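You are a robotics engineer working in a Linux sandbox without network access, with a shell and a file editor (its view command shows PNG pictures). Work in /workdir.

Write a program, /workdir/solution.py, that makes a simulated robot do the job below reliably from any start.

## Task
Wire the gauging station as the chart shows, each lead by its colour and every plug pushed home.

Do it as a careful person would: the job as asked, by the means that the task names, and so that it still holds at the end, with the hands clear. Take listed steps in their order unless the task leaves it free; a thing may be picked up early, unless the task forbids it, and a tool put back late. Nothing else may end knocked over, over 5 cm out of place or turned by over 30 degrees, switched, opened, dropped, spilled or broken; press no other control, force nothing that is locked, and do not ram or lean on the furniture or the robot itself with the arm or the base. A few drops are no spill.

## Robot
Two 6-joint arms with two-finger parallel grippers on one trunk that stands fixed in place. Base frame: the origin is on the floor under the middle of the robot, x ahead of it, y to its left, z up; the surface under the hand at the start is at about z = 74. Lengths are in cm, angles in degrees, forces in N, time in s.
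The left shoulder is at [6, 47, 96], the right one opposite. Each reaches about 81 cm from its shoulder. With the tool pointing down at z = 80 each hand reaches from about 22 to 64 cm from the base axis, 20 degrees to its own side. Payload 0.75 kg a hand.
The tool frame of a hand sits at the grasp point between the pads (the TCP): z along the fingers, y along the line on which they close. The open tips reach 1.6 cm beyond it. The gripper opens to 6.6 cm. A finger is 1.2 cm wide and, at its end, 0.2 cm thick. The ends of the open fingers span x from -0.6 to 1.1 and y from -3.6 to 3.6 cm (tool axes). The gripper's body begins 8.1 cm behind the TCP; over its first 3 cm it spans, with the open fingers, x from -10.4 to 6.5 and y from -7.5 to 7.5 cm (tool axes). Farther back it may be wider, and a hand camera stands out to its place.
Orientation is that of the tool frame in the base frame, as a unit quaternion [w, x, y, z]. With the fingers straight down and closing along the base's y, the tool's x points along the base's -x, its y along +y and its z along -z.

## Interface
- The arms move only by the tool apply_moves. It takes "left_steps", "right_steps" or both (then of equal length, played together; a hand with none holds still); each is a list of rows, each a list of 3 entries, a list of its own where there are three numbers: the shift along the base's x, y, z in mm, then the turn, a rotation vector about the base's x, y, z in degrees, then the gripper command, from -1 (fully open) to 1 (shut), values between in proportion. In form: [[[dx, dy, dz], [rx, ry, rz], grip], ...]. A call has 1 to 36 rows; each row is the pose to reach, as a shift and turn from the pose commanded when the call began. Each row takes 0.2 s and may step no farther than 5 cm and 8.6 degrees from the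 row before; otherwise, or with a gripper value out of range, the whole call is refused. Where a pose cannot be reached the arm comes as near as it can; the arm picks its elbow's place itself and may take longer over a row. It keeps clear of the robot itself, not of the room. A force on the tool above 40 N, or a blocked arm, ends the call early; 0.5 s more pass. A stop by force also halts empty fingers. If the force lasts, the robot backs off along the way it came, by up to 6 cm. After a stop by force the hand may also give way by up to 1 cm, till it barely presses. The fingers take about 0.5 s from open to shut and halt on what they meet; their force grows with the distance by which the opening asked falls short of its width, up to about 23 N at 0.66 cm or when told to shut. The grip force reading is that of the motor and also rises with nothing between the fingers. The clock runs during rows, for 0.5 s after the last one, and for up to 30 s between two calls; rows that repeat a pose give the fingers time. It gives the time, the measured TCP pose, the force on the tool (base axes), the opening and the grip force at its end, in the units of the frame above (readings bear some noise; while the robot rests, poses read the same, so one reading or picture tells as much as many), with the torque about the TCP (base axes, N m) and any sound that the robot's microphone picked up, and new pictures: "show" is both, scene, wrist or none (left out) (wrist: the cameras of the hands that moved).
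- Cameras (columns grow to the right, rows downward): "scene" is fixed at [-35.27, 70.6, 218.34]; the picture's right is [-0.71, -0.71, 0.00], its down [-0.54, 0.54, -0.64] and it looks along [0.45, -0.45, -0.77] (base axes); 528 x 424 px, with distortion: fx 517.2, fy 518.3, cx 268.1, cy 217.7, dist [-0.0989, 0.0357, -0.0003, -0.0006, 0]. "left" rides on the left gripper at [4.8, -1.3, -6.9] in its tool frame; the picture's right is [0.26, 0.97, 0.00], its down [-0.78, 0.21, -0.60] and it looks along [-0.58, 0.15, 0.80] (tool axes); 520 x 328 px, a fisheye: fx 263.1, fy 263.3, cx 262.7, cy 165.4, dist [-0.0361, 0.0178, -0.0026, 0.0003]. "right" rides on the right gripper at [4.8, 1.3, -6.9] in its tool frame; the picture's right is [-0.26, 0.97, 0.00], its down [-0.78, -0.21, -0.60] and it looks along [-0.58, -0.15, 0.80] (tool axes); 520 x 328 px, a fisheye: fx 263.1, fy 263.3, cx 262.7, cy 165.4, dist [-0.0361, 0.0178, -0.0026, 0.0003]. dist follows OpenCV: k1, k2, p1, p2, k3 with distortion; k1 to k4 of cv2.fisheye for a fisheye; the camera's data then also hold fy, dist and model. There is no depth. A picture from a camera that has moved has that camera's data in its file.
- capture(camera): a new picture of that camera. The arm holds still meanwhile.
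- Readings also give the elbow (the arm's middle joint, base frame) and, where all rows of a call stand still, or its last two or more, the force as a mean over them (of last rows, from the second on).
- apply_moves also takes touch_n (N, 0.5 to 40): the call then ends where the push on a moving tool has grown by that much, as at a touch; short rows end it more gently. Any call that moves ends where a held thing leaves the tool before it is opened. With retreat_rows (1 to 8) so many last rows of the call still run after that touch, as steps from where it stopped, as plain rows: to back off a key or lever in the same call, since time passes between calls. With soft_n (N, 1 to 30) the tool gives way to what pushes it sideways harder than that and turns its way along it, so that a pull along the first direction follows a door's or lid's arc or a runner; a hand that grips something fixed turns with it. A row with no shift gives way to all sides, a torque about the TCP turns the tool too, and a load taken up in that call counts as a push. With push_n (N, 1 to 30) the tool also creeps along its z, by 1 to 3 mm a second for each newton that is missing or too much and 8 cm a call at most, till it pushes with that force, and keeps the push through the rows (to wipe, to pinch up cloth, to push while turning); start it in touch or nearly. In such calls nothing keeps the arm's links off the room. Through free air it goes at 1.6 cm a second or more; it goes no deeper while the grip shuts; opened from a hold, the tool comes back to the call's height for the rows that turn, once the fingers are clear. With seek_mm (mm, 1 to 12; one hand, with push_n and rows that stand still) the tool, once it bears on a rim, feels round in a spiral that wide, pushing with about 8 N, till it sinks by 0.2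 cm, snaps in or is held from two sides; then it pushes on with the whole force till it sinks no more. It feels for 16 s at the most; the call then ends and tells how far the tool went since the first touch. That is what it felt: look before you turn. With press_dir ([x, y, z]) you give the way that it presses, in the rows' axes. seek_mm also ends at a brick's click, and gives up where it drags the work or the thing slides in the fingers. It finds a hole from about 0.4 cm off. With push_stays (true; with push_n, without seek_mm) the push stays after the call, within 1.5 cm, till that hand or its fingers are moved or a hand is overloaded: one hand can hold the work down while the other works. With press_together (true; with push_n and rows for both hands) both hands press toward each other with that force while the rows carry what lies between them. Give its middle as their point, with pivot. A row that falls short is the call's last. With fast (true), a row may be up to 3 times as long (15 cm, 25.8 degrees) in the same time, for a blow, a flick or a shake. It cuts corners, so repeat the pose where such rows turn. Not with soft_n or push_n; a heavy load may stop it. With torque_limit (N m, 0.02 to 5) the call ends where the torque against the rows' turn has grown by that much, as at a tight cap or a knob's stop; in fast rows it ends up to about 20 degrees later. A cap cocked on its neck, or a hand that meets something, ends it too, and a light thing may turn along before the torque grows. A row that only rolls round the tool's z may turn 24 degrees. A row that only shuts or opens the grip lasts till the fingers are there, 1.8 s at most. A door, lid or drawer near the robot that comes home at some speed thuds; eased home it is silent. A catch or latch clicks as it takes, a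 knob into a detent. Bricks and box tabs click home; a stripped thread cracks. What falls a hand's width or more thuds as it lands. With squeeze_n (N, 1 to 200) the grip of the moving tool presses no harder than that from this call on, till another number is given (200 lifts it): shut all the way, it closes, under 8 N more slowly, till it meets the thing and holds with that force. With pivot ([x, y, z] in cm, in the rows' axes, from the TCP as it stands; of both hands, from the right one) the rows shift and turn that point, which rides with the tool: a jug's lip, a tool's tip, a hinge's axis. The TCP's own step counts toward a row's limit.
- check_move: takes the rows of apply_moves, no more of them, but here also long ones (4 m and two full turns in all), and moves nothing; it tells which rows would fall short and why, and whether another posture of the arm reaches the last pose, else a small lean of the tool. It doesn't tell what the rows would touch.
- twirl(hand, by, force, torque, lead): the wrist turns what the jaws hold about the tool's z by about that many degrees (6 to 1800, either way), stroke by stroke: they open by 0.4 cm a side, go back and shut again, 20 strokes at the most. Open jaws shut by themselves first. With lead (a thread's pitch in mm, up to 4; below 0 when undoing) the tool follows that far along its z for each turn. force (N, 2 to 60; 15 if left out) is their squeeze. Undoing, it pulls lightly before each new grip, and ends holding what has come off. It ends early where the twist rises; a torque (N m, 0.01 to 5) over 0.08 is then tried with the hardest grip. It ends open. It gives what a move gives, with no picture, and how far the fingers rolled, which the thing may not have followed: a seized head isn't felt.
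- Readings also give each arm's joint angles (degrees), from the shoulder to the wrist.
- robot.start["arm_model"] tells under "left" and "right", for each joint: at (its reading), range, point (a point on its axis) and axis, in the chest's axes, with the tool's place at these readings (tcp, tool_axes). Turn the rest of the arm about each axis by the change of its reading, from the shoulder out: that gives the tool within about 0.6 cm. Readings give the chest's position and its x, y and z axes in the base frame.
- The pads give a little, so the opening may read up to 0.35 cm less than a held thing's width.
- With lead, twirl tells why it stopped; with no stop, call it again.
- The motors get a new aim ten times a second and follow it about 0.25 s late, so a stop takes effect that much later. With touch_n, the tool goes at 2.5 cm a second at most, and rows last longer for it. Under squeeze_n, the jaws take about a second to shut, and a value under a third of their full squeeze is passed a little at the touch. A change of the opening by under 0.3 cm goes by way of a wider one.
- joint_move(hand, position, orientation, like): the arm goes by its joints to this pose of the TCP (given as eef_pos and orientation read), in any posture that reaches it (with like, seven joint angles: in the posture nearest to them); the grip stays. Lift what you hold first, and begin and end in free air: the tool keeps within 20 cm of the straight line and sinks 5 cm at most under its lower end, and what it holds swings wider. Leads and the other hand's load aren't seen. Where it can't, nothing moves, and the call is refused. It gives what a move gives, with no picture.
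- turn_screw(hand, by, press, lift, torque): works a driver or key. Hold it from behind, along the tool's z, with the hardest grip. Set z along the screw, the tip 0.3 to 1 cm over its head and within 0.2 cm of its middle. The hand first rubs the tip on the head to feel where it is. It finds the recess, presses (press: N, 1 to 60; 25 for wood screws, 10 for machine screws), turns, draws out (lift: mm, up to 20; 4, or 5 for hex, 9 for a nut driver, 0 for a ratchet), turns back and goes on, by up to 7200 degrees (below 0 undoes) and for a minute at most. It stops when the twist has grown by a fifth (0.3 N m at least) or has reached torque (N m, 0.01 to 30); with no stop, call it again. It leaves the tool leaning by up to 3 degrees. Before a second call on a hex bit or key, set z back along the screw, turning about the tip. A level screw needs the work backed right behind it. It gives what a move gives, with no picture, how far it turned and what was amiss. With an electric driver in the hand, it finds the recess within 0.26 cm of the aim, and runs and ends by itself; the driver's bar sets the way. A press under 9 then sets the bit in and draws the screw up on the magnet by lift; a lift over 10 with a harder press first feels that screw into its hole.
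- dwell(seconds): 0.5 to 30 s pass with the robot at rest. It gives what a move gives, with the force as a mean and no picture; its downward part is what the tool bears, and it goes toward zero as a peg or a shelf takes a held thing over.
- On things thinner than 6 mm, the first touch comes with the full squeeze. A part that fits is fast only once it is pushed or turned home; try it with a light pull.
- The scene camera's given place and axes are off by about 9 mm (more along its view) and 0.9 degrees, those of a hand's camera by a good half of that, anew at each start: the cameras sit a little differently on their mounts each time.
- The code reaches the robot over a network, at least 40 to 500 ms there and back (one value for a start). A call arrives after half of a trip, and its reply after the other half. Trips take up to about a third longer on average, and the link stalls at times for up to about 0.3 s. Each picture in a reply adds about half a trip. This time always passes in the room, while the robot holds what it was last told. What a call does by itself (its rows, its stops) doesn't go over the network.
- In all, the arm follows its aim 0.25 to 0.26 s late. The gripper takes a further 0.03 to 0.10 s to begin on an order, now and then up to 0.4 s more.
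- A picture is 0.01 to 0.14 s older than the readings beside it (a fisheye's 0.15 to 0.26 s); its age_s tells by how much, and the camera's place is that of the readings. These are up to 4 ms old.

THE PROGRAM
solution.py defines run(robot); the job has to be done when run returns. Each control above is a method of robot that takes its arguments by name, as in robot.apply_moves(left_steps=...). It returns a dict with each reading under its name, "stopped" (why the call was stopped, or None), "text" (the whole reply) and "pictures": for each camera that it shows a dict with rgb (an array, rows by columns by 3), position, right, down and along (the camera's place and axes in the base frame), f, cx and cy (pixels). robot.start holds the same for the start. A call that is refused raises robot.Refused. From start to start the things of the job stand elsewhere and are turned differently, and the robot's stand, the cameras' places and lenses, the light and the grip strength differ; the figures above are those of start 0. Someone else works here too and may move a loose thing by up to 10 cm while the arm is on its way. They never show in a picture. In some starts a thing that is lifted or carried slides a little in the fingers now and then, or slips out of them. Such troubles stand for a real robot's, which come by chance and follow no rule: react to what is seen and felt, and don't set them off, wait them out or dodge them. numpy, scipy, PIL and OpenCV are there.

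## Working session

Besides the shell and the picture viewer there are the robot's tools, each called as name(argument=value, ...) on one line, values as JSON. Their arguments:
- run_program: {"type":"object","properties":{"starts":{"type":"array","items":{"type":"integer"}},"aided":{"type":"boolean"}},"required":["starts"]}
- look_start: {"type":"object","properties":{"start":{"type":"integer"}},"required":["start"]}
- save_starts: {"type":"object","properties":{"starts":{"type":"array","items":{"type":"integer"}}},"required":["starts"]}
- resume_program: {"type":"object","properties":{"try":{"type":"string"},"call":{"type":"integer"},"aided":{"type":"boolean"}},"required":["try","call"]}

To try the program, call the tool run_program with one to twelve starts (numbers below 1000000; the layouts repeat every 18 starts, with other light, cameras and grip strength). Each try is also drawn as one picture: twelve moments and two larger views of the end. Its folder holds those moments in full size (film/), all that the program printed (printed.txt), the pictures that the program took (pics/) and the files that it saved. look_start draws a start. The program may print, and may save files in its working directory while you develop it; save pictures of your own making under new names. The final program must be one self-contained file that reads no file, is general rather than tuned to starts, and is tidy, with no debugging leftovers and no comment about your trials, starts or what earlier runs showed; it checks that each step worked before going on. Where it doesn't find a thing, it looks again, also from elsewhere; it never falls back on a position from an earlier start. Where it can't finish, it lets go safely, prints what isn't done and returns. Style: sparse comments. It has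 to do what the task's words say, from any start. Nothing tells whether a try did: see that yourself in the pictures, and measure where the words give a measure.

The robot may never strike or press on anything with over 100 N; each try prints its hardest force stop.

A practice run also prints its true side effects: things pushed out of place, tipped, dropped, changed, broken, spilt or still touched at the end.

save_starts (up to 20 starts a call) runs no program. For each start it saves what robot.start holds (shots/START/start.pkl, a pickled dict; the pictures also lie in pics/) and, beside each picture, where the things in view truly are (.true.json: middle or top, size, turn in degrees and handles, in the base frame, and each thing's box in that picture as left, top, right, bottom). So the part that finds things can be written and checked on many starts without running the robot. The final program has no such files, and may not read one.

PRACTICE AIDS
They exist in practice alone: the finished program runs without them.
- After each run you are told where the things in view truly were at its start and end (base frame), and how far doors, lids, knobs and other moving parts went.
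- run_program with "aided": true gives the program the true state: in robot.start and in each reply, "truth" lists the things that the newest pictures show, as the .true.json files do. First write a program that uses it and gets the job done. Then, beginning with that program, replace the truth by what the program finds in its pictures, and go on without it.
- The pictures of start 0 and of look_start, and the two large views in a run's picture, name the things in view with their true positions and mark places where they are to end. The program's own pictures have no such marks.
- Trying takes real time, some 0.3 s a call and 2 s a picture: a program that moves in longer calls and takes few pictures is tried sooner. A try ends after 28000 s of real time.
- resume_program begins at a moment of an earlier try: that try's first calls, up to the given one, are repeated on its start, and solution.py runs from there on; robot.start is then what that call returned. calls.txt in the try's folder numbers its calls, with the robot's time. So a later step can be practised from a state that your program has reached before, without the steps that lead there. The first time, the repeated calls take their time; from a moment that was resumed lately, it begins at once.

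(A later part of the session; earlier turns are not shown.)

```bash
cd /workdir && cat src/k_hand.py src/l_job.py src/m_run.py
```

```text
# Handling one plug

FEEL_OPENING, HELD_WIDTH = 1.1, (1.27, 1.66)
LOOK_GAP = 3.8
AIMS = np.array([(0, 0), (0.15, 0.15), (-0.15, -0.15), (0.15, -0.15), (-0.15, 0.15)])


class Seat:
    """How a held plug goes into a socket, as one arm has measured it."""

    def __init__(self, hand, held, target, roll):
        self.hand, self.held, self.target, self.roll = hand, held, target, roll
        self.way = target[1][:, 0]

    def pose(self, gap, aside=(0, 0)):
        return facing(self.held, self.target, self.roll, gap, aside)


class Hand:
    def __init__(self, name, body, station):
        self.name, self.body, self.station, self.arm = name, body, station, body.arms[name]
        self.held = None

    def move(self, poses, stride=2.0):
        return self.body.move({self.name: poses}, stride)

    def overhead(self, pos, frame):
        return np.append(pos[:2], max(pos[2], TRAVEL_HEIGHT)), frame

    def travel(self, pose, opening):
        """Takes the empty hand over the boxes to a pose, and the other one out of its way."""
        other = HANDS[self.name == 'left']
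        parked = np.array([30, 50 * SIDE[other], 100]), tool_frame(-30 * SIDE[other], 10)
        self.arm.open_to(opening)
        stops = [self.overhead(*self.arm.pose), self.overhead(*pose), pose]
        return self.body.move({self.name: stops, other: [self.overhead(*self.body.arms[other].pose), parked]})

    def let_go(self):
        """Opens the fingers and draws them out and up."""
        if self.arm.grip > 0.45:
            self.body.set_opening(self.name, max(self.arm.width + 1.0, OPENING))
        self.held = None
        pos, frame = self.arm.pose
        back = pos - 2.6 * frame[:, 2], frame
        self.move([back, self.overhead(*back)])

    def holds(self):
        return self.held is not None and self.arm.width > 1.0

    def within_reach(self, grip, plug, shifts):
        """The plug's place, moved along its axis by the first of these shifts that the hand can follow."""
        spots = [plug.shifted(shift) for shift in shifts]
        return next((spot for spot in spots if np.isfinite(grip.cost(self.arm, self.station, spot, 1))), plug)

    def land(self, plug, grip, crossed):
        """Lowers the fingers round a plug; clear of a lead that crosses it, which they then shove aside."""
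        shifts = []
        if crossed is not None:
            behind, ahead = min(crossed[0] - 0.9, 0), max(crossed[1] + 2.3, 0)
            shifts = sorted((s for s in (behind, ahead) if -4.5 < s < 4), key=lambda s: max(-s, 1.3 * s))
        spot = self.within_reach(grip, plug, shifts)
        down = self.move([grip.pose(spot, 2.0)], 1.2) and self.move([grip.pose(spot)], 0.6)
        if spot is not plug:
            spot = self.within_reach(grip, plug, [0.3 * np.sign((plug.pos - spot.pos) @ plug.axis)])
            down = down and self.move([grip.pose(spot)], 0.6)
        if down and 0.15 < self.arm.pose[0][2] - grip.pose(spot)[0][2] < 0.6:
            down = self.move([grip.pose(spot)], 0.6)
        return down and self.arm.pose[0][2] - grip.pose(spot)[0][2] < 0.6

    def clamp(self):
        """Shuts the fingers hard, but only if they have met something as wide as a plug's body."""
        return HELD_WIDTH[0] < self.arm.width < HELD_WIDTH[1] + 0.2 and self.body.set_opening(self.name, 0)

    def take(self, plug, grip):
        """Shuts the fingers on a plug, higher up if they catch a lead too, and draws it out from under the leads."""
        self.body.set_opening(self.name, FEEL_OPENING)
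        if HELD_WIDTH[1] < self.arm.width < 2.5:
            self.body.set_opening(self.name, self.arm.width + 0.5)
            grip.tip_height += 0.35
            self.move([grip.pose(plug, 0.8), grip.pose(plug)], 0.6)
            self.body.set_opening(self.name, FEEL_OPENING)
        if self.clamp():
            self.held = grip.held(plug)
            spot = self.within_reach(grip, plug, (-4, -2))
            self.move([grip.pose(plug, 0.4), grip.pose(spot, 0.6), grip.pose(spot, 2.6)], 1.0)
        return self.holds()

    def tug(self, spot, grip, goal):
        """Pinches a cord, draws it low over the bench and lays it down again."""
        if self.land(spot, grip, None) and self.body.set_opening(self.name, 0) and self.arm.width < 1.0:
            self.move([grip.pose(spot, 4.0), grip.pose(goal, 4.0), grip.pose(goal, 0.8)], 1.2)

    def raised(self, pose):
        """A pose that keeps the held plug over the other leads and away from the boxes."""
        plug = self.held.carried(*pose)
        back = max(8 - self.station.distance(plug.pos), 0) * self.station.bench_axes[0]
        return pose[0] + back + (CARRY_HEIGHT - plug.pos[2]) * Z, pose[1]

    def carry(self, pose, detour=(0, 0)):
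        high = self.raised(pose)
        bends = [(high[0] + share * (detour @ self.station.bench_axes), high[1]) for share in (1, 0.7, 0.4)]
        bend = [bend for bend in bends if np.isfinite(pose_cost(self.arm, self.station, [bend], OPENING, 0))][:1]
        return self.move([self.raised(self.arm.pose), *bend, high, pose]) and self.holds()

    def put_down(self):
        pos, frame = self.arm.pose
        self.move([(pos + (LYING + 0.15 - self.held.carried(pos, frame).pos[2]) * Z, frame)], 0.6)

    def lay_aside(self, socket, least_swing=0):
        pose = resting_pose(self.body.arms, self.station, self.arm, self.held, socket, least_swing)
        if pose:
            self.carry((pose[0] + 1.2 * Z, pose[1]))
        if self.holds():
            self.put_down()

    def look_pose(self, seat):
        """From here the camera sees the socket between the fingers."""
        return seat.pose(LOOK_GAP, (0.75 * self.arm.mount[0][1], 0))

    def planned_seat(self, socket):
        """How the plug can go into the socket as it is held, or None."""
        cost, roll = best_insertion(self.arm, self.station, self.held, socket, 1)
        seat = Seat(self.name, self.held, self.station.socket(socket), roll)
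        firm = (PAD - self.held.pos) @ self.held.frame[:, 2] < 1.0 and self.held.axis[0] < 0
        return seat if firm and np.isfinite(cost) and short_turn(self.arm, self.arm.pose, seat.pose(LOOK_GAP)) else None

    def measure_held(self, view):
        view = view.placed(*self.arm.mount)
        view.free = view.round * (1 - finger_mask(view, self.arm.width, (np.sign(self.arm.mount[0][1]),)))
        plug = refit_plug(view, self.held, np.arange(-1.2, 1.3, 0.15), np.arange(-0.6, 0.5, 0.15),
                          (0.4, 0.03, 0.25, 0.02, 0.15, 0.04))
        if plug.score > 0.5:
            self.held = plug
        return plug.score > 0.5

    def is_snared(self):
        view = self.body.look(self.name)
        self.measure_held(view)
        return snared(view.placed(*self.arm.mount), self.held) > 0.1

    def line_up(self, socket):
        """Measures the held plug and the socket's ring in one picture."""
        for last in (False, False, True):
            view = self.body.look(self.name)
            seat = self.measure_held(view) and self.planned_seat(socket)
            if not seat:
                return None
            found, score = spot_socket(view, *seat.target, 0.7)
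            if score > 0.55:
                # The ring's size and the survey tell the range about equally well.
                sight = found - view.pos
                seat.target = found + 0.5 * sight * ((seat.target[0] - found) @ seat.way) / (sight @ seat.way), seat.target[1]
            if last or score > 0.55 and near(self.arm.pose, self.look_pose(seat), 2.0, 8):
                return seat
            if not (self.move([self.look_pose(seat)], 1.0) and self.holds()):
                return None

    def pin(self, seat):
        """Where the tip of the held plug's pin is, in the socket's frame."""
        plug = self.held.carried(*self.arm.pose)
        return (plug.pos + PIN_TIP * plug.axis - seat.target[0]) @ seat.target[1]

    def enter(self, seat, aim):
        """Sets the pin into the hole; False if it slides off over the socket's face."""
        aside = aim - 0.15 * (self.arm.slide(seat.way) @ seat.target[1])[1:]
        if not all(self.move([seat.pose(gap, aside)], 0.6) and self.holds() for gap in (2.6, 1.7, 1.1, 0.6, 0.25)):
            return False
        self.body.push(self.name, [seat.pose(0.1, aside), seat.pose(-0.45, aside)], 1.5 * seat.way)
        return np.linalg.norm(self.pin(seat)[1:]) < 0.5

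    def push(self, seat, farthest, force):
        pos, frame = self.arm.pose
        advance = np.clip(-HOME - self.pin(seat)[0], 0, farthest)
        self.body.push(self.name, [(pos + advance * seat.way, frame)], force * seat.way)

    def push_home(self, seat):
        """Pushes harder step by step; True once the latch has snapped."""
        latched = self.body.latched
        for farthest, force in ((0.45, 6), (1, 12), (1, 18)):
            self.push(seat, farthest, force)
            snapped = self.body.latched > latched
            if not self.holds() or (force > 6 if snapped else self.pin(seat)[0] < 0.35):
                break
        return snapped

    def draw_out(self, seat):
        pos, frame = self.arm.pose
        self.move([(pos - 2.5 * seat.way, frame), self.look_pose(seat)], 0.6)

    def insert(self, socket, detour):
        """Brings the held plug into a socket; gives its seat if the plug stays there."""
        seat = self.planned_seat(socket)
        if not (seat and self.carry(self.look_pose(seat), detour)):
            return None
        for aim in AIMS:
            seat = self.line_up(socket)
            if not seat:
                return None
            if self.enter(seat, aim) and (self.push_home(seat) or not self.holds()):
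                return seat
            self.draw_out(seat)
            if not self.holds():
                return None
        return None

    def press_again(self, seat):
        """Takes a plug where it sits and pushes it; False if it is gone or does not go home."""
        held = Plug(seat.held.colour, PAD + 0.5 * seat.held.axis, seat.held.frame)
        pos, frame = facing(held, seat.target, seat.roll, HOME)
        if (self.travel((pos - 3.5 * frame[:, 2], frame), OPENING)
                and all(self.move([(pos - back * frame[:, 2], frame)], 0.8) for back in (1.4, 0))):
            self.body.set_opening(self.name, FEEL_OPENING)
            if self.arm.width < HELD_WIDTH[0]:
                return False
            self.held = held
            self.body.set_opening(self.name, 0)
            self.push(seat, 0, 12)
        if self.holds() and self.body.latched < len(self.station.seated):
            self.measure_held(self.body.look(self.name))
            return self.pin(seat)[0] > -HOME - 0.35
        return True
# The job. A stand is the hands' distance from the boxes, spread, height, outward yaw and pitch.

STANDS = ((28, 18, 100, -30, 20), (20, 32, 100, -90, 0), (21, 21, 108, 0, 3),
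          (12, 12, 95, 0, 0), (12, 30, 95, 20, 0), (22, 10, 95, 60, 0), (22, 28, 95, -60, 0))
MOST_STEPS, MOST_TRIES, MOST_TUGS = 60, 12, 9


class Job:
    def __init__(self, body, station, wiring):
        self.body, self.station, self.seated = body, station, station.seated
        self.hands = {name: Hand(name, body, station) for name in HANDS}
        self.leads = [Lead(colour, sockets, station) for colour, sockets in wiring.items()]
        self.phantoms = []

    @property
    def wired(self):
        return [lead for lead in self.leads if not lead.open]

    def loose(self, view, plugs):
        taken = [view.project(seat.held.carried(*seat.pose(HOME)).pos) for seat in self.seated.values()]
        return [plug for plug in plugs if plug and all(np.linalg.norm(view.project(plug.pos) - pixel) > 12 for pixel in taken)]

    def overview(self, stand, colours):
        distance, spread, z, yaw, pitch = stand
        middle = self.station.box(AMPLIFIER)[0][1] + 2
        poses = [self.station.in_front(distance, middle + SIDE[hand] * spread, z, SIDE[hand] * yaw, pitch) for hand in HANDS]
        views = look_from(self.body, *[(np.append(max(pos[0], 22), pos[1:]), frame) for pos, frame in poses])
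        plugs = [plug for view in views for plug in self.loose(view, find_plugs(view, colours, self.station.on_bench))]
        for plug in plugs:
            plug.merit -= 0.4 * sum(np.linalg.norm(plug.pos - pos) < 2 for pos in self.phantoms)
        return views, plugs

    def closer_look(self, view, plug):
        found = find_plugs(view, [plug.colour], self.station.on_bench)
        for plugs in (found, [plug_at(view, plug.colour, np.append(plug.pos[:2], LYING), 0.3)]):
            seen = [p for p in self.loose(view, plugs) if np.linalg.norm(p.pos - plug.pos) < (12 if p.merit > 2.1 else 2.5)]
            if seen:
                plug = min(seen, key=lambda p: np.linalg.norm(p.pos - plug.pos))
                sight = plug.pos - view.pos
                plug.pos = plug.pos + sight / sight[2] * 0.5 * max(LYING - plug.pos[2], -0.15)
                return plug
        self.phantoms.append(plug.pos)
        return None

    def grip_for(self, plug, socket, direct):
        arms = self.body.arms
        return direct_grip(arms, self.station, plug, socket)[1] if direct else any_grip(arms, self.station, plug)

    def choose(self, lead):
        """The socket to fill next, with a grip for its plug and a detour; None if no end can be taken."""
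        options = []
        for socket, plug in lead.ends.items():
            if lead.tugs > 3 or lead.winding(self.station.place(plug.pos), socket, self.wired) < 0.5:
                cost, detour = lead.option(socket, self.wired)
                options += [(cost - 2 * direct, direct, socket, detour) for direct in (True, False)]
        for _, direct, socket, detour in sorted(options, key=lambda option: option[0]):
            grip = self.grip_for(lead.ends[socket], socket, direct)
            if grip:
                return socket, grip, detour
        return None

    def fetch(self, plug, socket, grip):
        """Picks a plug up, following it if it has moved; gives the hand that went for it."""
        for _ in range(4):
            hand = self.hands[grip.hand]
            hand.travel(grip.hover(plug), grip.opening)
            view = self.body.look(hand.name)
            plug = self.closer_look(view, plug)
            if plug and not np.isfinite(grip.cost(hand.arm, self.station, plug, 1)):
                grip = self.grip_for(plug, socket, True) or self.grip_for(plug, socket, False)
            if not (plug and grip):
                break
            if grip.hand == hand.name and near(hand.arm.pose, grip.hover(plug), 2.0, 15):
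                if hand.land(plug, grip, crossing(view, plug)):
                    hand.take(plug, grip)
                break
        return hand

    def step(self, lead, socket, grip, detour):
        """Takes one plug to its socket or, if the grip does not allow that, to a better place on the bench."""
        tries = lead.tries[socket]
        grip.shift += (0, -0.3, 0.3)[tries % 3]
        grip.opening -= 0.3 * (tries % 2)
        hand = self.fetch(lead.ends[socket], socket, grip)
        lead.tries[socket] += 1
        if hand.holds() and tries < 5 and (hand.arm.width > 1.56 or hand.is_snared()):
            # Laid crosswise, the plug can be had without the other lead.
            hand.lay_aside(socket, 60)
        elif hand.holds():
            seat = hand.insert(socket, detour)
            if seat:
                self.seated[socket] = seat
            elif hand.holds():
                hand.lay_aside(socket)
        hand.let_go()

    def tug(self, lead, views):
        """Draws a lead out to the free bench by its cord; False if no spot of it can be pinched."""
        lead.tugs += 1
        spots = [spot for view in views for spot in lead_spots(view, lead.colour, self.station.on_bench)]
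        options = []
        for cost, goal, spot in sorted(((*lead.tug(spot, self.wired), spot) for spot in spots), key=lambda entry: entry[0]):
            if cost >= cheapest(options)[0]:
                break
            more, grip = cord_grip(self.body.arms, self.station, spot, goal)
            options.append((cost + more, (spot, goal, grip)))
        if not cheapest(options)[1]:
            return False
        aim, goal, grip = cheapest(options)[1]
        lead.tugged.append(aim.pos)
        hand = self.hands[grip.hand]
        hand.travel(grip.hover(aim), grip.opening)
        seen = lead_spots(self.body.look(hand.name), lead.colour, self.station.on_bench)
        gap, spot = cheapest((np.linalg.norm(spot.pos - aim.pos), spot) for spot in seen)
        if gap < 2.5:
            spot = spot.shifted((aim.pos - spot.pos) @ spot.axis)
            hand.tug(aim.moved(spot.pos - aim.pos), grip, goal)
        hand.let_go()
        return True

    def work_on(self, lead, views):
        choice = self.choose(lead)
        stuck = not choice or sum(lead.tries[socket] for socket in lead.open) >= 3 * (lead.tugs + 1)
        if stuck and lead.tugs < MOST_TUGS and self.tug(lead, views):
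            return True
        if choice:
            self.step(lead, *choice)
        return bool(choice)

    def advance(self):
        """Looks the bench over, from more places while something is missing, and does the next step."""
        leads = [lead for lead in self.leads if lead.open and max(lead.tries.values()) < MOST_TRIES]
        views, plugs = [], []
        for count, stand in enumerate(STANDS if leads else ()):
            for seen, new in zip((views, plugs), self.overview(stand, [lead.colour for lead in leads])):
                seen += new
            for lead in leads:
                lead.assign([plug for plug in plugs if plug.merit > (1.7 if count < 2 else 1.5)])
            order = in_order(leads, self.wired)
            needed = order[:1] if len(order[0].open) == 1 else order
            if count == 0 and any(len(lead.ends) < len(lead.open) for lead in needed) or count < 3 and not order[0].ends:
                continue
            if any(self.work_on(lead, views) for lead in (order if count > 3 else order[:1])):
                return
        raise Unfinished('no loose plug is left that can be taken')

    def inspect(self):
        """Presses the seated plugs again: all at the end, else until one that was heard to let go is found."""
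        for socket, seat in reversed(list(self.seated.items())):
            if self.body.latched >= len(self.seated) < len(SOCKETS):
                break
            hand = self.hands[seat.hand]
            if not hand.press_again(seat):
                del self.seated[socket]
                if hand.holds():
                    hand.draw_out(seat)
                    hand.lay_aside(socket)
            hand.let_go()
        self.body.latched = len(self.seated)

    def finish(self):
        for _ in range(MOST_STEPS):
            self.advance()
            self.inspect()
            if len(self.seated) == len(SOCKETS):
                return
        raise Unfinished('too many tries')

    def clear_hands(self):
        for hand in self.hands.values():
            if hand.holds():
                hand.put_down()
            if hand.arm.pose[0][2] < TRAVEL_HEIGHT - 2 or hand.held:
                hand.let_go()
        look = [self.station.in_front(22, 25 * SIDE[name] - 5, 102, 0, 5) for name in HANDS]
        self.body.move({name: [self.body.arms[name].eased(*pose)] for name, pose in zip(HANDS, look)})
def survey(body, start):
    first = [body.arms[hand].view(start['pictures'][hand]) for hand in HANDS]
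    station, views = find_station(body)
    calibrate(body, station, views + first)
    return station, read_wiring(body, station, views[:4])


def run(robot):
    body = Body(robot)
    try:
        job = Job(body, *survey(body, robot.start))
    except (Unfinished, robot.Refused) as trouble:
        print(f'Not done, no lead is plugged in: {trouble}')
        return
    try:
        job.finish()
    except (Unfinished, robot.Refused) as trouble:
        left = ', '.join(f'{lead.colour} to {" ".join(socket)}' for lead in job.leads for socket in lead.open)
        print(f'Not done ({trouble}): {left or "the last check"}')
    job.clear_hands()
```

run_program(starts=[54,57,58,63,64,65], aided=true)

```text
start 54: the program ran to its end; ended at 720 s after 339 calls; force stops 1, the hardest at 40 N; side effects: none; picture: runs/025_start54/film.png
truly, at the start (base frame, cm): red lead middle [36.6, 6.6, 74.3]; red plug middle [34.9, 29.0, 74.7], turned -98.0 degrees; red plug middle [38.2, -15.8, 74.7], turned 7.0 degrees; yellow lead middle [41.8, -1.1, 74.5]; yellow plug middle [32.3, 18.8, 74.8], turned 127.0 degrees; yellow plug middle [47.9, -22.6, 74.7], turned -61.0 degrees; blue lead middle [29.8, 7.1, 74.3]; blue plug middle [30.7, 23.5, 74.7], turned 69.0 degrees; blue plug middle [29.0, -9.4, 74.7], turned -77.0 degrees; green lead middle [43.0, -9.5, 74.4]; green plug middle [47.7, 6.1, 74.7], turned -177.0 degrees; green plug middle [34.4, -23.3, 74.8], turned -134.0 degrees; white lead middle [38.4, -17.6, 74.3]; white plug middle [34.3, 2.2, 74.8], turned 111.0 degrees; white plug middle [38.5, -38.0, 74.7], turned 128.0 degrees; wiring chart middle [76.0, -15.7, 92.3], turned -89.0 degrees
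truly, at the end (base frame, cm): red lead middle [41.3, 13.2, 75.9]; red plug middle [50.1, 28.5, 78.0], turned -89.0 degrees; red plug middle [50.1, -1.6, 78.0], turned 89.0 degrees; yellow lead middle [41.2, 7.4, 75.8]; yellow plug middle [50.1, 22.5, 78.0], turned -91.0 degrees; yellow plug middle [50.1, -7.0, 78.0], turned -90.0 degrees; blue lead middle [41.5, 9.8, 76.7]; blue plug middle [50.1, 16.5, 78.0], turned -90.0 degrees; blue plug middle [50.1, 3.8, 78.0], turned 92.0 degrees; green lead middle [42.2, -21.3, 76.5]; green plug middle [50.1, -12.4, 78.0], turned 90.0 degrees; green plug middle [50.1, -29.5, 78.0], turned 86.0 degrees; white lead middle [41.1, -30.5, 76.3]; white plug middle [50.1, -17.8, 78.0], turned 127.0 degrees

start 57: the program ran to its end; ended at 662 s after 332 calls; force stops 0; side effects: none; picture: runs/025_start57/film.png
truly, at the start (base frame, cm): red lead middle [45.0, 2.7, 74.3]; red plug middle [45.9, 25.2, 74.7], turned -78.0 degrees; red plug middle [44.2, -19.7, 74.7], turned 53.0 degrees; yellow lead middle [52.1, 4.2, 74.3]; yellow plug middle [53.0, 26.7, 74.7], turned -146.0 degrees; yellow plug middle [51.2, -18.2, 74.7], turned 48.0 degrees; blue lead middle [34.2, -4.1, 74.3]; blue plug middle [34.9, 12.3, 74.7], turned 100.0 degrees; blue plug middle [33.5, -20.6, 74.7], turned -74.0 degrees; green lead middle [37.4, -20.6, 74.3]; green plug middle [39.8, -4.3, 74.7], turned 96.0 degrees; green plug middle [35.1, -36.9, 74.7], turned -69.0 degrees; white lead middle [48.8, -24.5, 74.3]; white plug middle [45.5, -4.3, 74.7], turned -158.0 degrees; white plug middle [52.0, -44.7, 74.7], turned 52.0 degrees
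truly, at the end (base frame, cm): red lead middle [46.3, 8.3, 75.8]; red plug middle [55.1, 23.5, 78.0], turned -91.0 degrees; red plug middle [55.1, -6.6, 78.0], turned -94.0 degrees; yellow lead middle [46.3, 2.1, 75.8]; yellow plug middle [55.1, 17.5, 78.0], turned 100.0 degrees; yellow plug middle [55.1, -12.0, 78.0], turned -92.0 degrees; blue lead middle [46.5, 4.9, 76.7]; blue plug middle [55.1, 11.5, 78.0], turned 92.0 degrees; blue plug middle [55.0, -1.1, 78.0], turned 89.0 degrees; green lead middle [47.1, -26.3, 76.9]; green plug middle [55.1, -17.4, 78.0], turned 105.0 degrees; green plug middle [55.1, -34.5, 78.0], turned 84.0 degrees; white lead middle [46.3, -35.5, 76.0]; white plug middle [55.1, -22.8, 78.0], turned 101.0 degrees

start 58: the program ran to its end; ended at 681 s after 338 calls; force stops 0; side effects: none; picture: runs/025_start58/film.png
truly, at the start (base frame, cm): red lead middle [44.3, -1.9, 74.3]; red plug middle [39.5, 20.1, 74.7], turned -54.0 degrees; red plug middle [47.3, -24.1, 74.7], turned 83.0 degrees; yellow lead middle [47.0, 3.6, 74.3]; yellow plug middle [44.2, 25.9, 74.7], turned -136.0 degrees; yellow plug middle [49.4, -18.7, 74.7], turned 61.0 degrees; blue lead middle [41.8, 2.3, 74.5]; blue plug middle [51.7, 15.1, 74.8], turned 40.0 degrees; blue plug middle [36.2, -12.9, 74.7], turned -164.0 degrees; green lead middle [41.2, -9.9, 74.4]; green plug middle [39.5, 6.5, 74.8], turned 96.0 degrees; green plug middle [43.1, -26.2, 74.7], turned -53.0 degrees; white lead middle [50.6, -20.9, 74.3]; white plug middle [51.2, -0.4, 74.7], turned -102.0 degrees; white plug middle [49.3, -41.4, 74.7], turned 141.0 degrees
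truly, at the end (base frame, cm): red lead middle [46.3, 13.3, 76.0]; red plug middle [55.1, 28.5, 78.0], turned -91.0 degrees; red plug middle [55.1, -1.6, 78.0], turned -89.0 degrees; yellow lead middle [46.1, 7.5, 75.8]; yellow plug middle [55.1, 22.5, 78.0], turned 145.0 degrees; yellow plug middle [55.1, -7.0, 78.0], turned -93.0 degrees; blue lead middle [47.2, 8.3, 76.1]; blue plug middle [55.1, 16.5, 78.0], turned 103.0 degrees; blue plug middle [55.1, 3.8, 78.0], turned 92.0 degrees; green lead middle [47.0, -21.0, 76.9]; green plug middle [55.1, -12.4, 78.0], turned -91.0 degrees; green plug middle [55.1, -29.5, 78.0], turned 85.0 degrees; white lead middle [46.3, -30.5, 75.9]; white plug middle [55.1, -17.8, 78.0], turned 88.0 degrees

start 63: the program ran to its end; ended at 761 s after 350 calls; force stops 0; side effects: none; picture: runs/025_start63/film.png
truly, at the start (base frame, cm): red lead middle [42.8, -13.2, 74.3]; red plug middle [42.3, 9.3, 74.7], turned -82.0 degrees; red plug middle [43.3, -35.6, 74.7], turned 58.0 degrees; yellow lead middle [49.6, -0.7, 74.3]; yellow plug middle [50.2, 21.8, 74.7], turned -109.0 degrees; yellow plug middle [48.4, -23.2, 74.7], turned 78.0 degrees; blue lead middle [34.0, -10.8, 74.3]; blue plug middle [35.6, 5.6, 74.7], turned 56.0 degrees; blue plug middle [32.7, -27.2, 74.7], turned -82.0 degrees; green lead middle [35.5, -17.4, 74.4]; green plug middle [33.7, -1.0, 74.8], turned 96.0 degrees; green plug middle [37.3, -33.7, 74.7], turned -30.0 degrees; white lead middle [47.3, -33.5, 74.3]; white plug middle [51.7, -13.5, 74.7], turned -115.0 degrees; white plug middle [42.9, -53.5, 74.7], turned 75.0 degrees
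truly, at the end (base frame, cm): red lead middle [46.3, 3.2, 76.0]; red plug middle [55.1, 18.5, 78.0], turned -97.0 degrees; red plug middle [55.1, -11.6, 78.0], turned -84.0 degrees; yellow lead middle [46.1, -2.6, 75.8]; yellow plug middle [55.1, 12.5, 78.0], turned 91.0 degrees; yellow plug middle [55.1, -17.0, 78.0], turned -97.0 degrees; blue lead middle [46.5, -0.4, 76.7]; blue plug middle [55.1, 6.5, 78.0], turned 90.0 degrees; blue plug middle [55.1, -6.3, 78.0], turned -89.0 degrees; green lead middle [47.1, -31.4, 76.9]; green plug middle [55.1, -22.4, 78.0], turned 92.0 degrees; green plug middle [55.1, -39.5, 78.0], turned 87.0 degrees; white lead middle [46.2, -40.4, 75.9]; white plug middle [55.1, -27.8, 78.0], turned 90.0 degrees; white plug middle [55.1, -52.5, 78.0], turned -92.0 degrees

start 64: the program ran to its end; ended at 630 s after 341 calls; force stops 0; side effects: none; picture: runs/025_start64/film.png
truly, at the start (base frame, cm): red lead middle [40.1, -2.7, 74.3]; red plug middle [34.9, 19.2, 74.7], turned -71.0 degrees; red plug middle [45.1, -24.7, 74.7], turned 97.0 degrees; yellow lead middle [45.9, 9.0, 74.3]; yellow plug middle [45.8, 31.5, 74.7], turned -144.0 degrees; yellow plug middle [45.9, -13.5, 74.7], turned 50.0 degrees; blue lead middle [40.9, 8.3, 74.4]; blue plug middle [41.8, 24.8, 74.7], turned 167.0 degrees; blue plug middle [38.2, -7.9, 74.8], turned -107.0 degrees; green lead middle [34.3, -10.2, 74.3]; green plug middle [33.0, 6.3, 74.7], turned 109.0 degrees; green plug middle [35.6, -26.6, 74.7], turned -56.0 degrees; white lead middle [47.7, -25.1, 74.3]; white plug middle [49.1, -4.7, 74.7], turned -169.0 degrees; white plug middle [46.4, -45.5, 74.7], turned 40.0 degrees
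truly, at the end (base frame, cm): red lead middle [41.3, 13.3, 75.9]; red plug middle [50.1, 28.5, 78.0], turned -90.0 degrees; red plug middle [50.1, -1.5, 78.0], turned 89.0 degrees; yellow lead middle [41.1, 7.4, 75.8]; yellow plug middle [50.1, 22.5, 78.0], turned -93.0 degrees; yellow plug middle [50.1, -7.0, 78.0], turned -94.0 degrees; blue lead middle [41.5, 9.8, 76.6]; blue plug middle [50.1, 16.5, 78.0], turned -105.0 degrees; blue plug middle [50.1, 3.8, 78.0], turned 95.0 degrees; green lead middle [42.1, -21.2, 76.7]; green plug middle [50.1, -12.4, 78.0], turned 98.0 degrees; green plug middle [50.1, -29.5, 78.0], turned 90.0 degrees; white lead middle [41.3, -30.5, 76.0]; white plug middle [50.1, -17.8, 78.0], turned 91.0 degrees; white plug middle [50.1, -42.5, 78.0], turned 87.0 degrees

start 65: the program ran to its end; ended at 876 s after 440 calls; force stops 0; side effects: none; picture: runs/025_start65/film.png
truly, at the start (base frame, cm): red lead middle [43.4, -10.3, 74.4]; red plug middle [37.8, 11.5, 74.7], turned 96.0 degrees; red plug middle [46.3, -32.3, 74.7], turned -71.0 degrees; yellow lead middle [36.4, -3.7, 74.3]; yellow plug middle [36.3, 18.8, 74.7], turned -122.0 degrees; yellow plug middle [36.6, -26.1, 74.7], turned 73.0 degrees; blue lead middle [30.8, -7.9, 74.3]; blue plug middle [32.3, 8.5, 74.7], turned 97.0 degrees; blue plug middle [29.2, -24.3, 74.7], turned -77.0 degrees; green lead middle [40.2, -27.3, 74.3]; green plug middle [34.7, -11.7, 74.7], turned -40.0 degrees; green plug middle [45.6, -42.9, 74.7], turned 113.0 degrees; white lead middle [44.5, -20.3, 74.4]; white plug middle [47.4, -0.4, 74.7], turned 74.0 degrees; white plug middle [37.8, -39.5, 74.8], turned -110.0 degrees; wiring chart middle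 [75.7, -1.9, 92.3], turned -88.0 degrees
truly, at the end (base frame, cm): red lead middle [41.1, 8.8, 76.0]; red plug middle [50.1, 23.5, 78.0], turned -90.0 degrees; red plug middle [50.1, -6.6, 78.0], turned 89.0 degrees; yellow lead middle [41.0, 2.5, 76.1]; yellow plug middle [50.1, 17.5, 78.0], turned -68.0 degrees; yellow plug middle [50.1, -12.0, 78.0], turned 92.0 degrees; blue lead middle [41.5, 4.8, 76.8]; blue plug middle [50.1, 11.5, 78.0], turned -118.0 degrees; blue plug middle [50.1, -1.2, 78.0], turned -92.0 degrees; green lead middle [42.2, -25.8, 76.7]; green plug middle [50.1, -17.4, 78.0], turned 94.0 degrees; green plug middle [50.1, -34.5, 78.0], turned 91.0 degrees; white lead middle [41.7, -34.4, 76.7]; white plug middle [50.1, -22.8, 78.0], turned 98.0 degrees; white plug middle [50.1, -47.5, 78.0], turned -93.0 degrees
```

```bash
cd /workdir && python3 dev/ev.py -q runs/025_start* | sed 's/ take w1\.[34][0-9]\b//' | grep -v '[0-9]$'; cat runs/025_start*/printed.txt | tail -20
```

```text
47 y3 (6,-0,-52) r24/14 ok1.0[50.1,88]
71 gKEY (16,-16,-130) r24/-14 ok1.0[50.1,88]
119 wDAT (13,-31,-91) r24/0 ok1.0[50.1,88]
165 rA (17,36,94) l24/0 ok1.0[50.0,87]
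188 r2 (16,-1,-83) l28/0 !
18 y3 (5,-6,-93) r20/21 ok1.0[55.0,88]
43 yB (8,26,66) l24/-14 ok0.9[55.1,88]
66 wDAT (4,-33,-78) r20/14 ok1.1[55.0,87]
112 rA (10,37,85) l24/0 ok0.9[55.0,87]
159 gKEY (21,-25,-98) r24/0 ok1.0[55.0,87]
230 b1 (23,2,-114) l28/14 ok1.0[55.1,88]
251 PRESS w:True,w1.39[55.1,88]
18 bC (5,22,36) l28/-7 ok1.0[55.1,92]
64 gKEY (13,-16,-100) r24/0 ok1.0[55.0,88]
237 r2 (18,1,-74) r24/14 ok0.9[55.1,88]
18 wDAT (13,-36,-98) r24/0 F18 ok1.3[55.0,88]
48 wPRI (8,-10,59) r24/7 ok1.0[55.1,88]
96 r2 (17,5,-85) r24/7 ok1.1[55.0,88]
153 yB (9,26,53) l24/-14 ok1.0[55.1,88]
176 gKEY (19,-17,-84) r24/0 ok1.1[55.0,87]
64 y3 (6,-6,-89) r24/21^
212 wDAT (5,-38,-92) r20/14 ok1.0[50.0,87]
237 wPRI (9,-11,35) r24/-21 h(-0.1,-0.6,8) h(0.0,0.3,-11)
70 gKEY (17,0,104) r28/0 x(-2.6,-0.2) h(-0.2,0.1,8) h(0.3,-0.2,-9) h(-0.3,0.3,9) MISS0.3[49.7,97] h(0.3,-0.2,-8) ok1.0[50.1,88]
108 gKEY (10,-24,-69) r24/0 take w1.59 ASIDE DOWN
158 gKEY (15,-24,-79) r24/0 ok1.0[50.0,89]
181 rA (13,13,100) l26/0/180 ASIDE DOWN
197 rA (15,18,79) l24/-14^ ok0.9[50.0,87]
250 yB (12,29,65) l24/0 SNARED  ASIDE DOWN
266 yB (15,26,19) l28/0 x(-1.4,3.5) HELDFAIL h(0.7,0.2,-2)
```

```bash
cd /workdir && cat dev/hook3.py; cat dev/ev.py
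```

```text
import pickle, time, traceback
np.set_printoptions(precision=2, suppress=True, linewidth=200)
LOG = []; EV = []
class Spy:
    def __init__(s, robot): s.r, s.start, s.Refused = robot, robot.start, robot.Refused; s.n = 0; s.last = robot.start; Spy.me = s
    def __getattr__(s, name):
        def call(**kw):
            r = getattr(s.r, name)(**kw); s.n += 1
            r2 = dict(r); r = dict(r); r.pop('truth', None)
            LOG.append((name, kw, r2)); s.last = r2
            if r.get('stopped'): note('STOP', r['stopped'][:110])
            if 'out of reach' in r['text']: note('REACH')
            for h in re.findall(r'^heard: (.*)', r['text'], re.MULTILINE): note('heard', h)
            return r
        return call
def note(*a): EV.append(f'{Spy.me.n:3d} ' + ' '.join(f'{x:.2f}' if isinstance(x, (float, np.floating)) else str(x) for x in a))
def wrap(cls, name, after=None, before=None):
    f = getattr(cls, name)
    def g(self, *a, **k):
        if before: before(self, *a, **k)
        r = f(self, *a, **k)
        if after: after(self, r, *a, **k)
        return r
    setattr(cls, name, g)
def true_near(colour, est):
    T = [t for t in Spy.me.last.get('truth', []) if t['name'] == colour + ' plug']
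    t = min(T, key=lambda t: np.linalg.norm(t['centre'] - est), default=None)
    return t and (t['centre'], t['tilt'])
def stepping(j, l, s, g, d):
    p = l.ends[s]; note('STEP', p.colour, s[1], np.append(j.station.place(p.pos), p.pos[2]), round(heading(p.axis)), f'm{p.merit:.1f}', g.hand, g.pitch, g.roll, g.skew, 'try', l.tries[s], 'detour', d)
def instrument():
    wrap(Job, 'tug', lambda j, r, l, v: note(' tugend', r), lambda j, l, v: note('TUG', l.colour, [j.station.place(p.pos).round() for p in l.ends.values()]))
    wrap(Hand, 'tug', lambda h, r, s, g, goal: note(' tugged', h.station.place(s.pos).round(), h.station.place(goal.pos).round(), h.name[0], g.pitch, g.roll, 'w', h.arm.width))
    wrap(Job, '__init__', lambda j, r, b, st, w: pickle.dump((st.boxes, {h: (a.offsets, a.mount) for h, a in b.arms.items()}), open('cal.pkl', 'wb')))
    wrap(Job, 'step', before=stepping)
    wrap(Job, 'overview', lambda j, r, st, c: note(' overview', STANDS.index(st), ' '.join(f'{p.colour[0]}{p.merit:.1f}' for p in r[1])))
    wrap(Job, 'closer_look', lambda j, r, v, p: note(' hover', *((r.pos - p.pos, round(heading(r.axis) - heading(p.axis)), r.score, r.merit) if r else ('NOT SEEN',))))
    wrap(Hand, 'land', lambda h, r, p, g, c: note(' land', 'ok' if r else 'FAILED', h.arm.pose[0] - g.pose(p)[0], 'cross', c))
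    wrap(Hand, 'take', lambda h, r, p, g: note(' take', 'ok' if r else 'FAILED', 'w', h.arm.width, 'tip', g.tip_height))
    def mh(h, v): h.was = h.held
    wrap(Hand, 'measure_held', lambda h, r, v: note(' held', 'ok' if r else 'FAILED', (h.held.pos - h.was.pos) @ h.was.frame, np.degrees(turn_of(h.was.frame.T @ h.held.frame)).round(), h.held.score), mh)
    wrap(Hand, 'line_up', lambda h, r, s: note(' ring', *((r.target[0] - h.station.socket(s)[0], 'roll', r.roll) if r else ('NO SEAT',))))
    def pushing(b, hand, stops, force):
        if len(stops) == 2: note(' front', Hand.now.pin(Hand.seat))
    def entering(h, s, a): Hand.now, Hand.seat = h, s
    wrap(Body, 'push', before=pushing)
    wrap(Hand, 'enter', lambda h, r, s, a: note(' enter', 'ok' if r else 'FAILED', h.pin(s), a), entering)
    wrap(Hand, 'push', lambda h, r, s, far, f: note(' push', f, h.pin(s), true_near(h.held.colour, s.target[0])))
    wrap(Hand, 'push_home', lambda h, r, s: note(' pushed', 'ok' if r else 'FAILED', h.pin(s), true_near(h.held.colour, s.target[0])))
    wrap(Hand, 'lay_aside', before=lambda h, s, w=0: note(' ASIDE'))
    wrap(Hand, 'is_snared', lambda h, r: r and note(' SNARED'))
    wrap(Hand, 'put_down', lambda h, r: note(' DOWN', h.arm.pose[0]))
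    wrap(Hand, 'press_again', lambda h, r, s: note(' again', s.held.colour, r, h.arm.width, h.body.latched, true_near(s.held.colour, s.target[0])), lambda h, s: note('PRESS'))
RESUME = None
def resumed(body, start):
    d, call = RESUME; boxes, cal = pickle.load(open(d + '/cal.pkl', 'rb')); st = Station(boxes)
    for h, a in body.arms.items(): a.offsets, a.mount = cal[h]; a.mount_fits = [0] * 9
    W = {'red': [(FIXTURE, 'A'), (AMPLIFIER, '2')], 'yellow': [(FIXTURE, 'B'), (AMPLIFIER, '3')], 'blue': [(FIXTURE, 'C'), (AMPLIFIER, '1')], 'green': [(AMPLIFIER, 'KEY'), (HAND_KEY, 'KEY')], 'white': [(AMPLIFIER, 'PRINT'), (PRINTER, 'DATA')]}
    for l in open(d + '/events.txt'):
        if l[:3].strip().isdigit() and int(l.split()[0]) <= call:
            if ' STEP ' in l: c, hand, pi = re.search(r'STEP (\w+) .* m\S+ (\w+) (\S+) ', l).groups()
            if ' pushed ok' in l:
                y = float(re.findall(r'\(\[(.*?)\]', l)[0].split(',')[1]); s = min(W[c], key=lambda s: abs(st.socket(s)[0][1] - y))
                held = Grip(hand, int(pi), 0).held(Plug(c, np.array([30, 0, LYING]), np.eye(3)))
                st.seated[s] = Seat(hand, held, st.socket(s), best_insertion(body.arms[hand], st, held, s, 1)[1])
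    body.latched = len(st.seated)
    return st, W
real_run = run
def run(robot):
    global survey
    if RESUME:
        survey = resumed; robot.start['pictures'] = {h: robot.capture(camera=h)['pictures'][h] for h in HANDS}
    robot = Spy(robot); instrument(); t0 = time.process_time()
    try: real_run(robot)
    except Exception: print(traceback.format_exc()[-500:]); note(traceback.format_exc())
    note('END', 't', Spy.me.last.get('t'), 'cpu', time.process_time() - t0)
    open('events.txt', 'w').write('\n'.join(EV) + '\n')
    pickle.dump((robot.start, LOG), open('log.pkl', 'wb'))
"""compact digest of events: one line per step; -q shows only eventful steps"""
import sys,re,glob
quiet='-q' in sys.argv
def vec(r,k=0): return [float(x) for x in re.findall(r'\[(.*?)\]',r)[k].split()]
def tru(r):
    t=re.search(r'\(\[([\d.]+),.*\], (\d+)',r)
    return f'[{t.group(1)},{t.group(2)}]' if t and (not t.group(1).endswith('.1') or abs(int(t.group(2))-90)>1) else ''
for d in [a for a in sys.argv[1:] if a!='-q']:
    L=open(d+'/events.txt').read().split('\n'); out=[['','']]
    for l in L:
        m=re.match(r'\s*(\d+) +(\w+) ?(.*)',l)
        if not m: continue
        n,k,r=m.groups(); add=''
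        if k=='STEP':
            c,s,pos,h,me,hand,pi,ro,sk,t=re.match(r'(\w+) (\w+) \[(.*?)\] (-?\d+) m(\S+) (\w+) (\S+) (\S+) (\S+) try (\d+)',r).groups(); x,y,z=map(float,pos.split())
            out.append([f'{n} {c[0]}{s[:3]} ({x:.0f},{y:.0f},{h}) {hand[0]}{pi}/{ro}'+(f'/{sk}' if sk!='0' else ''),''])
        elif k=='TUG': out.append([f'{n} TUG '+re.sub(r'array|[\[\]. ]','',r),''])
        elif k=='tugend': add='' if r=='True' else ' NOSPOT'
        elif k=='PRESS':
            if not out[-1][0].endswith('PRESS'): out.append([f'{n} PRESS',''])
        elif k=='land':
            if 'FAILED' in r: add+=' LANDFAIL'
            if 'None' not in r: add+=' x(%.1f,%.1f)'%tuple(vec(r,1))
        elif k=='take':
            w=re.search(r'w (\S+) tip (\S+)',r).groups()
            if abs(float(w[0])-1.4)>0.045 or w[1]!='0.35' or 'FAILED' in r: add=f' take{"FAIL" if "FAILED" in r else ""} w{w[0]}'+('^' if float(w[1])>0.5 else '')
        elif k=='hover':
            if 'NOT' in r: add=' NOTSEEN'
            elif max(map(abs,vec(r)))>1.5: add=' moved(%.0f,%.0f)'%tuple(vec(r)[:2])
        elif k=='held':
            if 'FAILED' in r: add=' HELDFAIL'
            else:
                v=vec(r)+vec(r,1)
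                if abs(v[0])>.5 or abs(v[2])>.4 or abs(v[4])>6: add=f' h({v[0]:.1f},{v[2]:.1f},{v[4]:.0f})'
        elif k=='ring':
            if 'NO' in r: add=' NOSEAT'
        elif k=='front': front=vec(r)
        elif k=='enter':
            if 'FAILED' in r: add=' slid(%.2f,%.2f)'%tuple(vec(r)[1:])
        elif k=='push':
            if r.startswith('18'): add=' F18'
        elif k=='pushed':
            v=vec(r)
            if 'ok' not in r: add=f' MISS{v[0]:.1f}'+tru(r)
            elif abs(v[0]-1)>0.25 or tru(r): add=f' ok{v[0]:.1f}'+tru(r)
        elif k=='heard':
            if r!='snap' or out[-1][0].endswith('PRESS'): add=' '+r.upper()
        elif k=='STOP': add=' !' if 'force on the tool' in r else ' STOP:'+r[25:70]
        elif k=='overview':
            if r[0]!='0': add=' o'+r[0]
        elif k=='again':
            p=r.split()
            if p[1]!='True' or abs(float(p[2])-1.42)>.1 or tru(r): add=f' {p[0][0]}:{p[1]},w{p[2]}'+tru(r)
        elif k=='END': end=f'{n} calls {r}'
        else: add=f' {k}'+('' if k in('DOWN','ASIDE') else ' '+r[:70])
        out[-1][1]+=add
    print('==',d,end,'steps',sum('(' in a for a,b in out)); print('\n'.join(a+b for a,b in out if b or (a and not quiet)))
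```

```bash
cd /workdir && python3 dev/ev.py -q runs/025_start* | sed 's/ take w1\.[34][0-9]\b//' | sed -E 's/ ok(0\.9|1\.0|1\.1)\[[0-9.]+,8[78]\]//' | grep -E '^==|\) [lr][0-9]+/[-0-9/]+.*[ ^]|PRESS|TUG'
```

```text
== runs/025_start54 339 calls t 719.60 cpu 27.69 steps 10
188 r2 (16,-1,-83) l28/0 !
== runs/025_start57 332 calls t 661.70 cpu 28.33 steps 10
251 PRESS w:True,w1.39[55.1,88]
== runs/025_start58 338 calls t 680.80 cpu 31.17 steps 10
18 bC (5,22,36) l28/-7 ok1.0[55.1,92]
111 wDAT (7,-35,-92) r24/14 o1 o2
== runs/025_start63 350 calls t 760.70 cpu 28.70 steps 10
18 wDAT (13,-36,-98) r24/0 F18 ok1.3[55.0,88]
== runs/025_start64 341 calls t 630.30 cpu 29.96 steps 10
64 y3 (6,-6,-89) r24/21^
186 gKEY (22,-2,95) r28/7 o1
237 wPRI (9,-11,35) r24/-21 h(-0.1,-0.6,8) h(0.0,0.3,-11)
== runs/025_start65 440 calls t 876.10 cpu 45.24 steps 14
18 wDAT (13,-28,-93) r24/0 o1
70 gKEY (17,0,104) r28/0 x(-2.6,-0.2) h(-0.2,0.1,8) h(0.3,-0.2,-9) h(-0.3,0.3,9) MISS0.3[49.7,97] h(0.3,-0.2,-8)
108 gKEY (10,-24,-69) r24/0 take w1.59 ASIDE DOWN
122 gKEY (9,-21,-21) r24/-7 HELDFAIL SNARED  ASIDE DOWN o1 o2 o3
146 TUG green tugged [ 16. -12.] [ 14. -15.] r 5 0 w 0.48
158 gKEY (15,-24,-79) r24/0 ok1.0[50.0,89]
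181 rA (13,13,100) l26/0/180 ASIDE DOWN
197 rA (15,18,79) l24/-14^
224 r2 (11,6,-80) r20/14 o1
250 yB (12,29,65) l24/0 SNARED  ASIDE DOWN
266 yB (15,26,19) l28/0 x(-1.4,3.5) HELDFAIL h(0.7,0.2,-2)
```

```bash
cd /workdir && grep -n -B12 -A14 'STOP' runs/025_start54/events.txt | cut -c1-200
```

```text
100-183  pushed ok [ 0.96  0.04 -0.05] ([50.0, 28.5, 78.1], 87)
101-188  overview 0 r2.7 b2.7 b2.7 r2.8 b2.7
102-188 STEP red 2 [16.4  -0.59 74.6 ] -83 m2.8 left 28 0 0 try 0 detour [0. 0.]
103-190  hover [-0.16 -0.31 -0.01] 0 1.00 2.84
104-192  land ok [ 0.01 -0.11  0.04] cross None
105-195  take ok w 1.39 tip 0.35
106-196  held ok [-0.06  0.02 -0.09] [-0.  0.  0.] 0.82
107-198  held ok [-0.01  0.   -0.  ] [-0.  0. -0.] 0.81
108-198  ring [ 0.06 -0.   -0.04] roll -18
109-203  front [-0.25  0.1  -0.07]
110-204  enter ok [ 0.22  0.01 -0.05] [0. 0.]
111-205  push 6 [ 0.71 -0.01 -0.04] ([49.8, -1.6, 78.1], 88)
112:206 STOP stopped in row 6 (left hand): the force on the tool passed its limit at 40 N (the readings are from after the 
113-206 heard snap
114-206  push 12 [ 1.   -0.05 -0.07] ([50.1, -1.6, 78.0], 89)
115-206  pushed ok [ 1.   -0.05 -0.07] ([50.1, -1.6, 78.0], 89)
116-211  overview 0 b2.7 b2.3 b2.6
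117-211 STEP blue C [20.84 30.5  74.63] 84 m2.3 left 28 0 0 try 0 detour [6. 0.]
118-213  hover [-0.02  0.21  0.02] 2 0.92 2.37
119-215  land ok [-0.15  0.21 -0.03] cross None
120-218  take ok w 1.39 tip 0.35
121-219  held ok [-0.15  0.02  0.11] [-1. -1.  1.] 0.74
122-221  held ok [ 0.01 -0.    0.01] [-0. -1.  0.] 0.82
123-221  ring [0.05 0.05 0.02] roll 6
124-226  front [-0.16  0.08  0.01]
125-227  enter ok [0.3  0.04 0.02] [0. 0.]
126-228  push 6 [0.51 0.02 0.03] ([49.6, 16.5, 78.1], 88)
```

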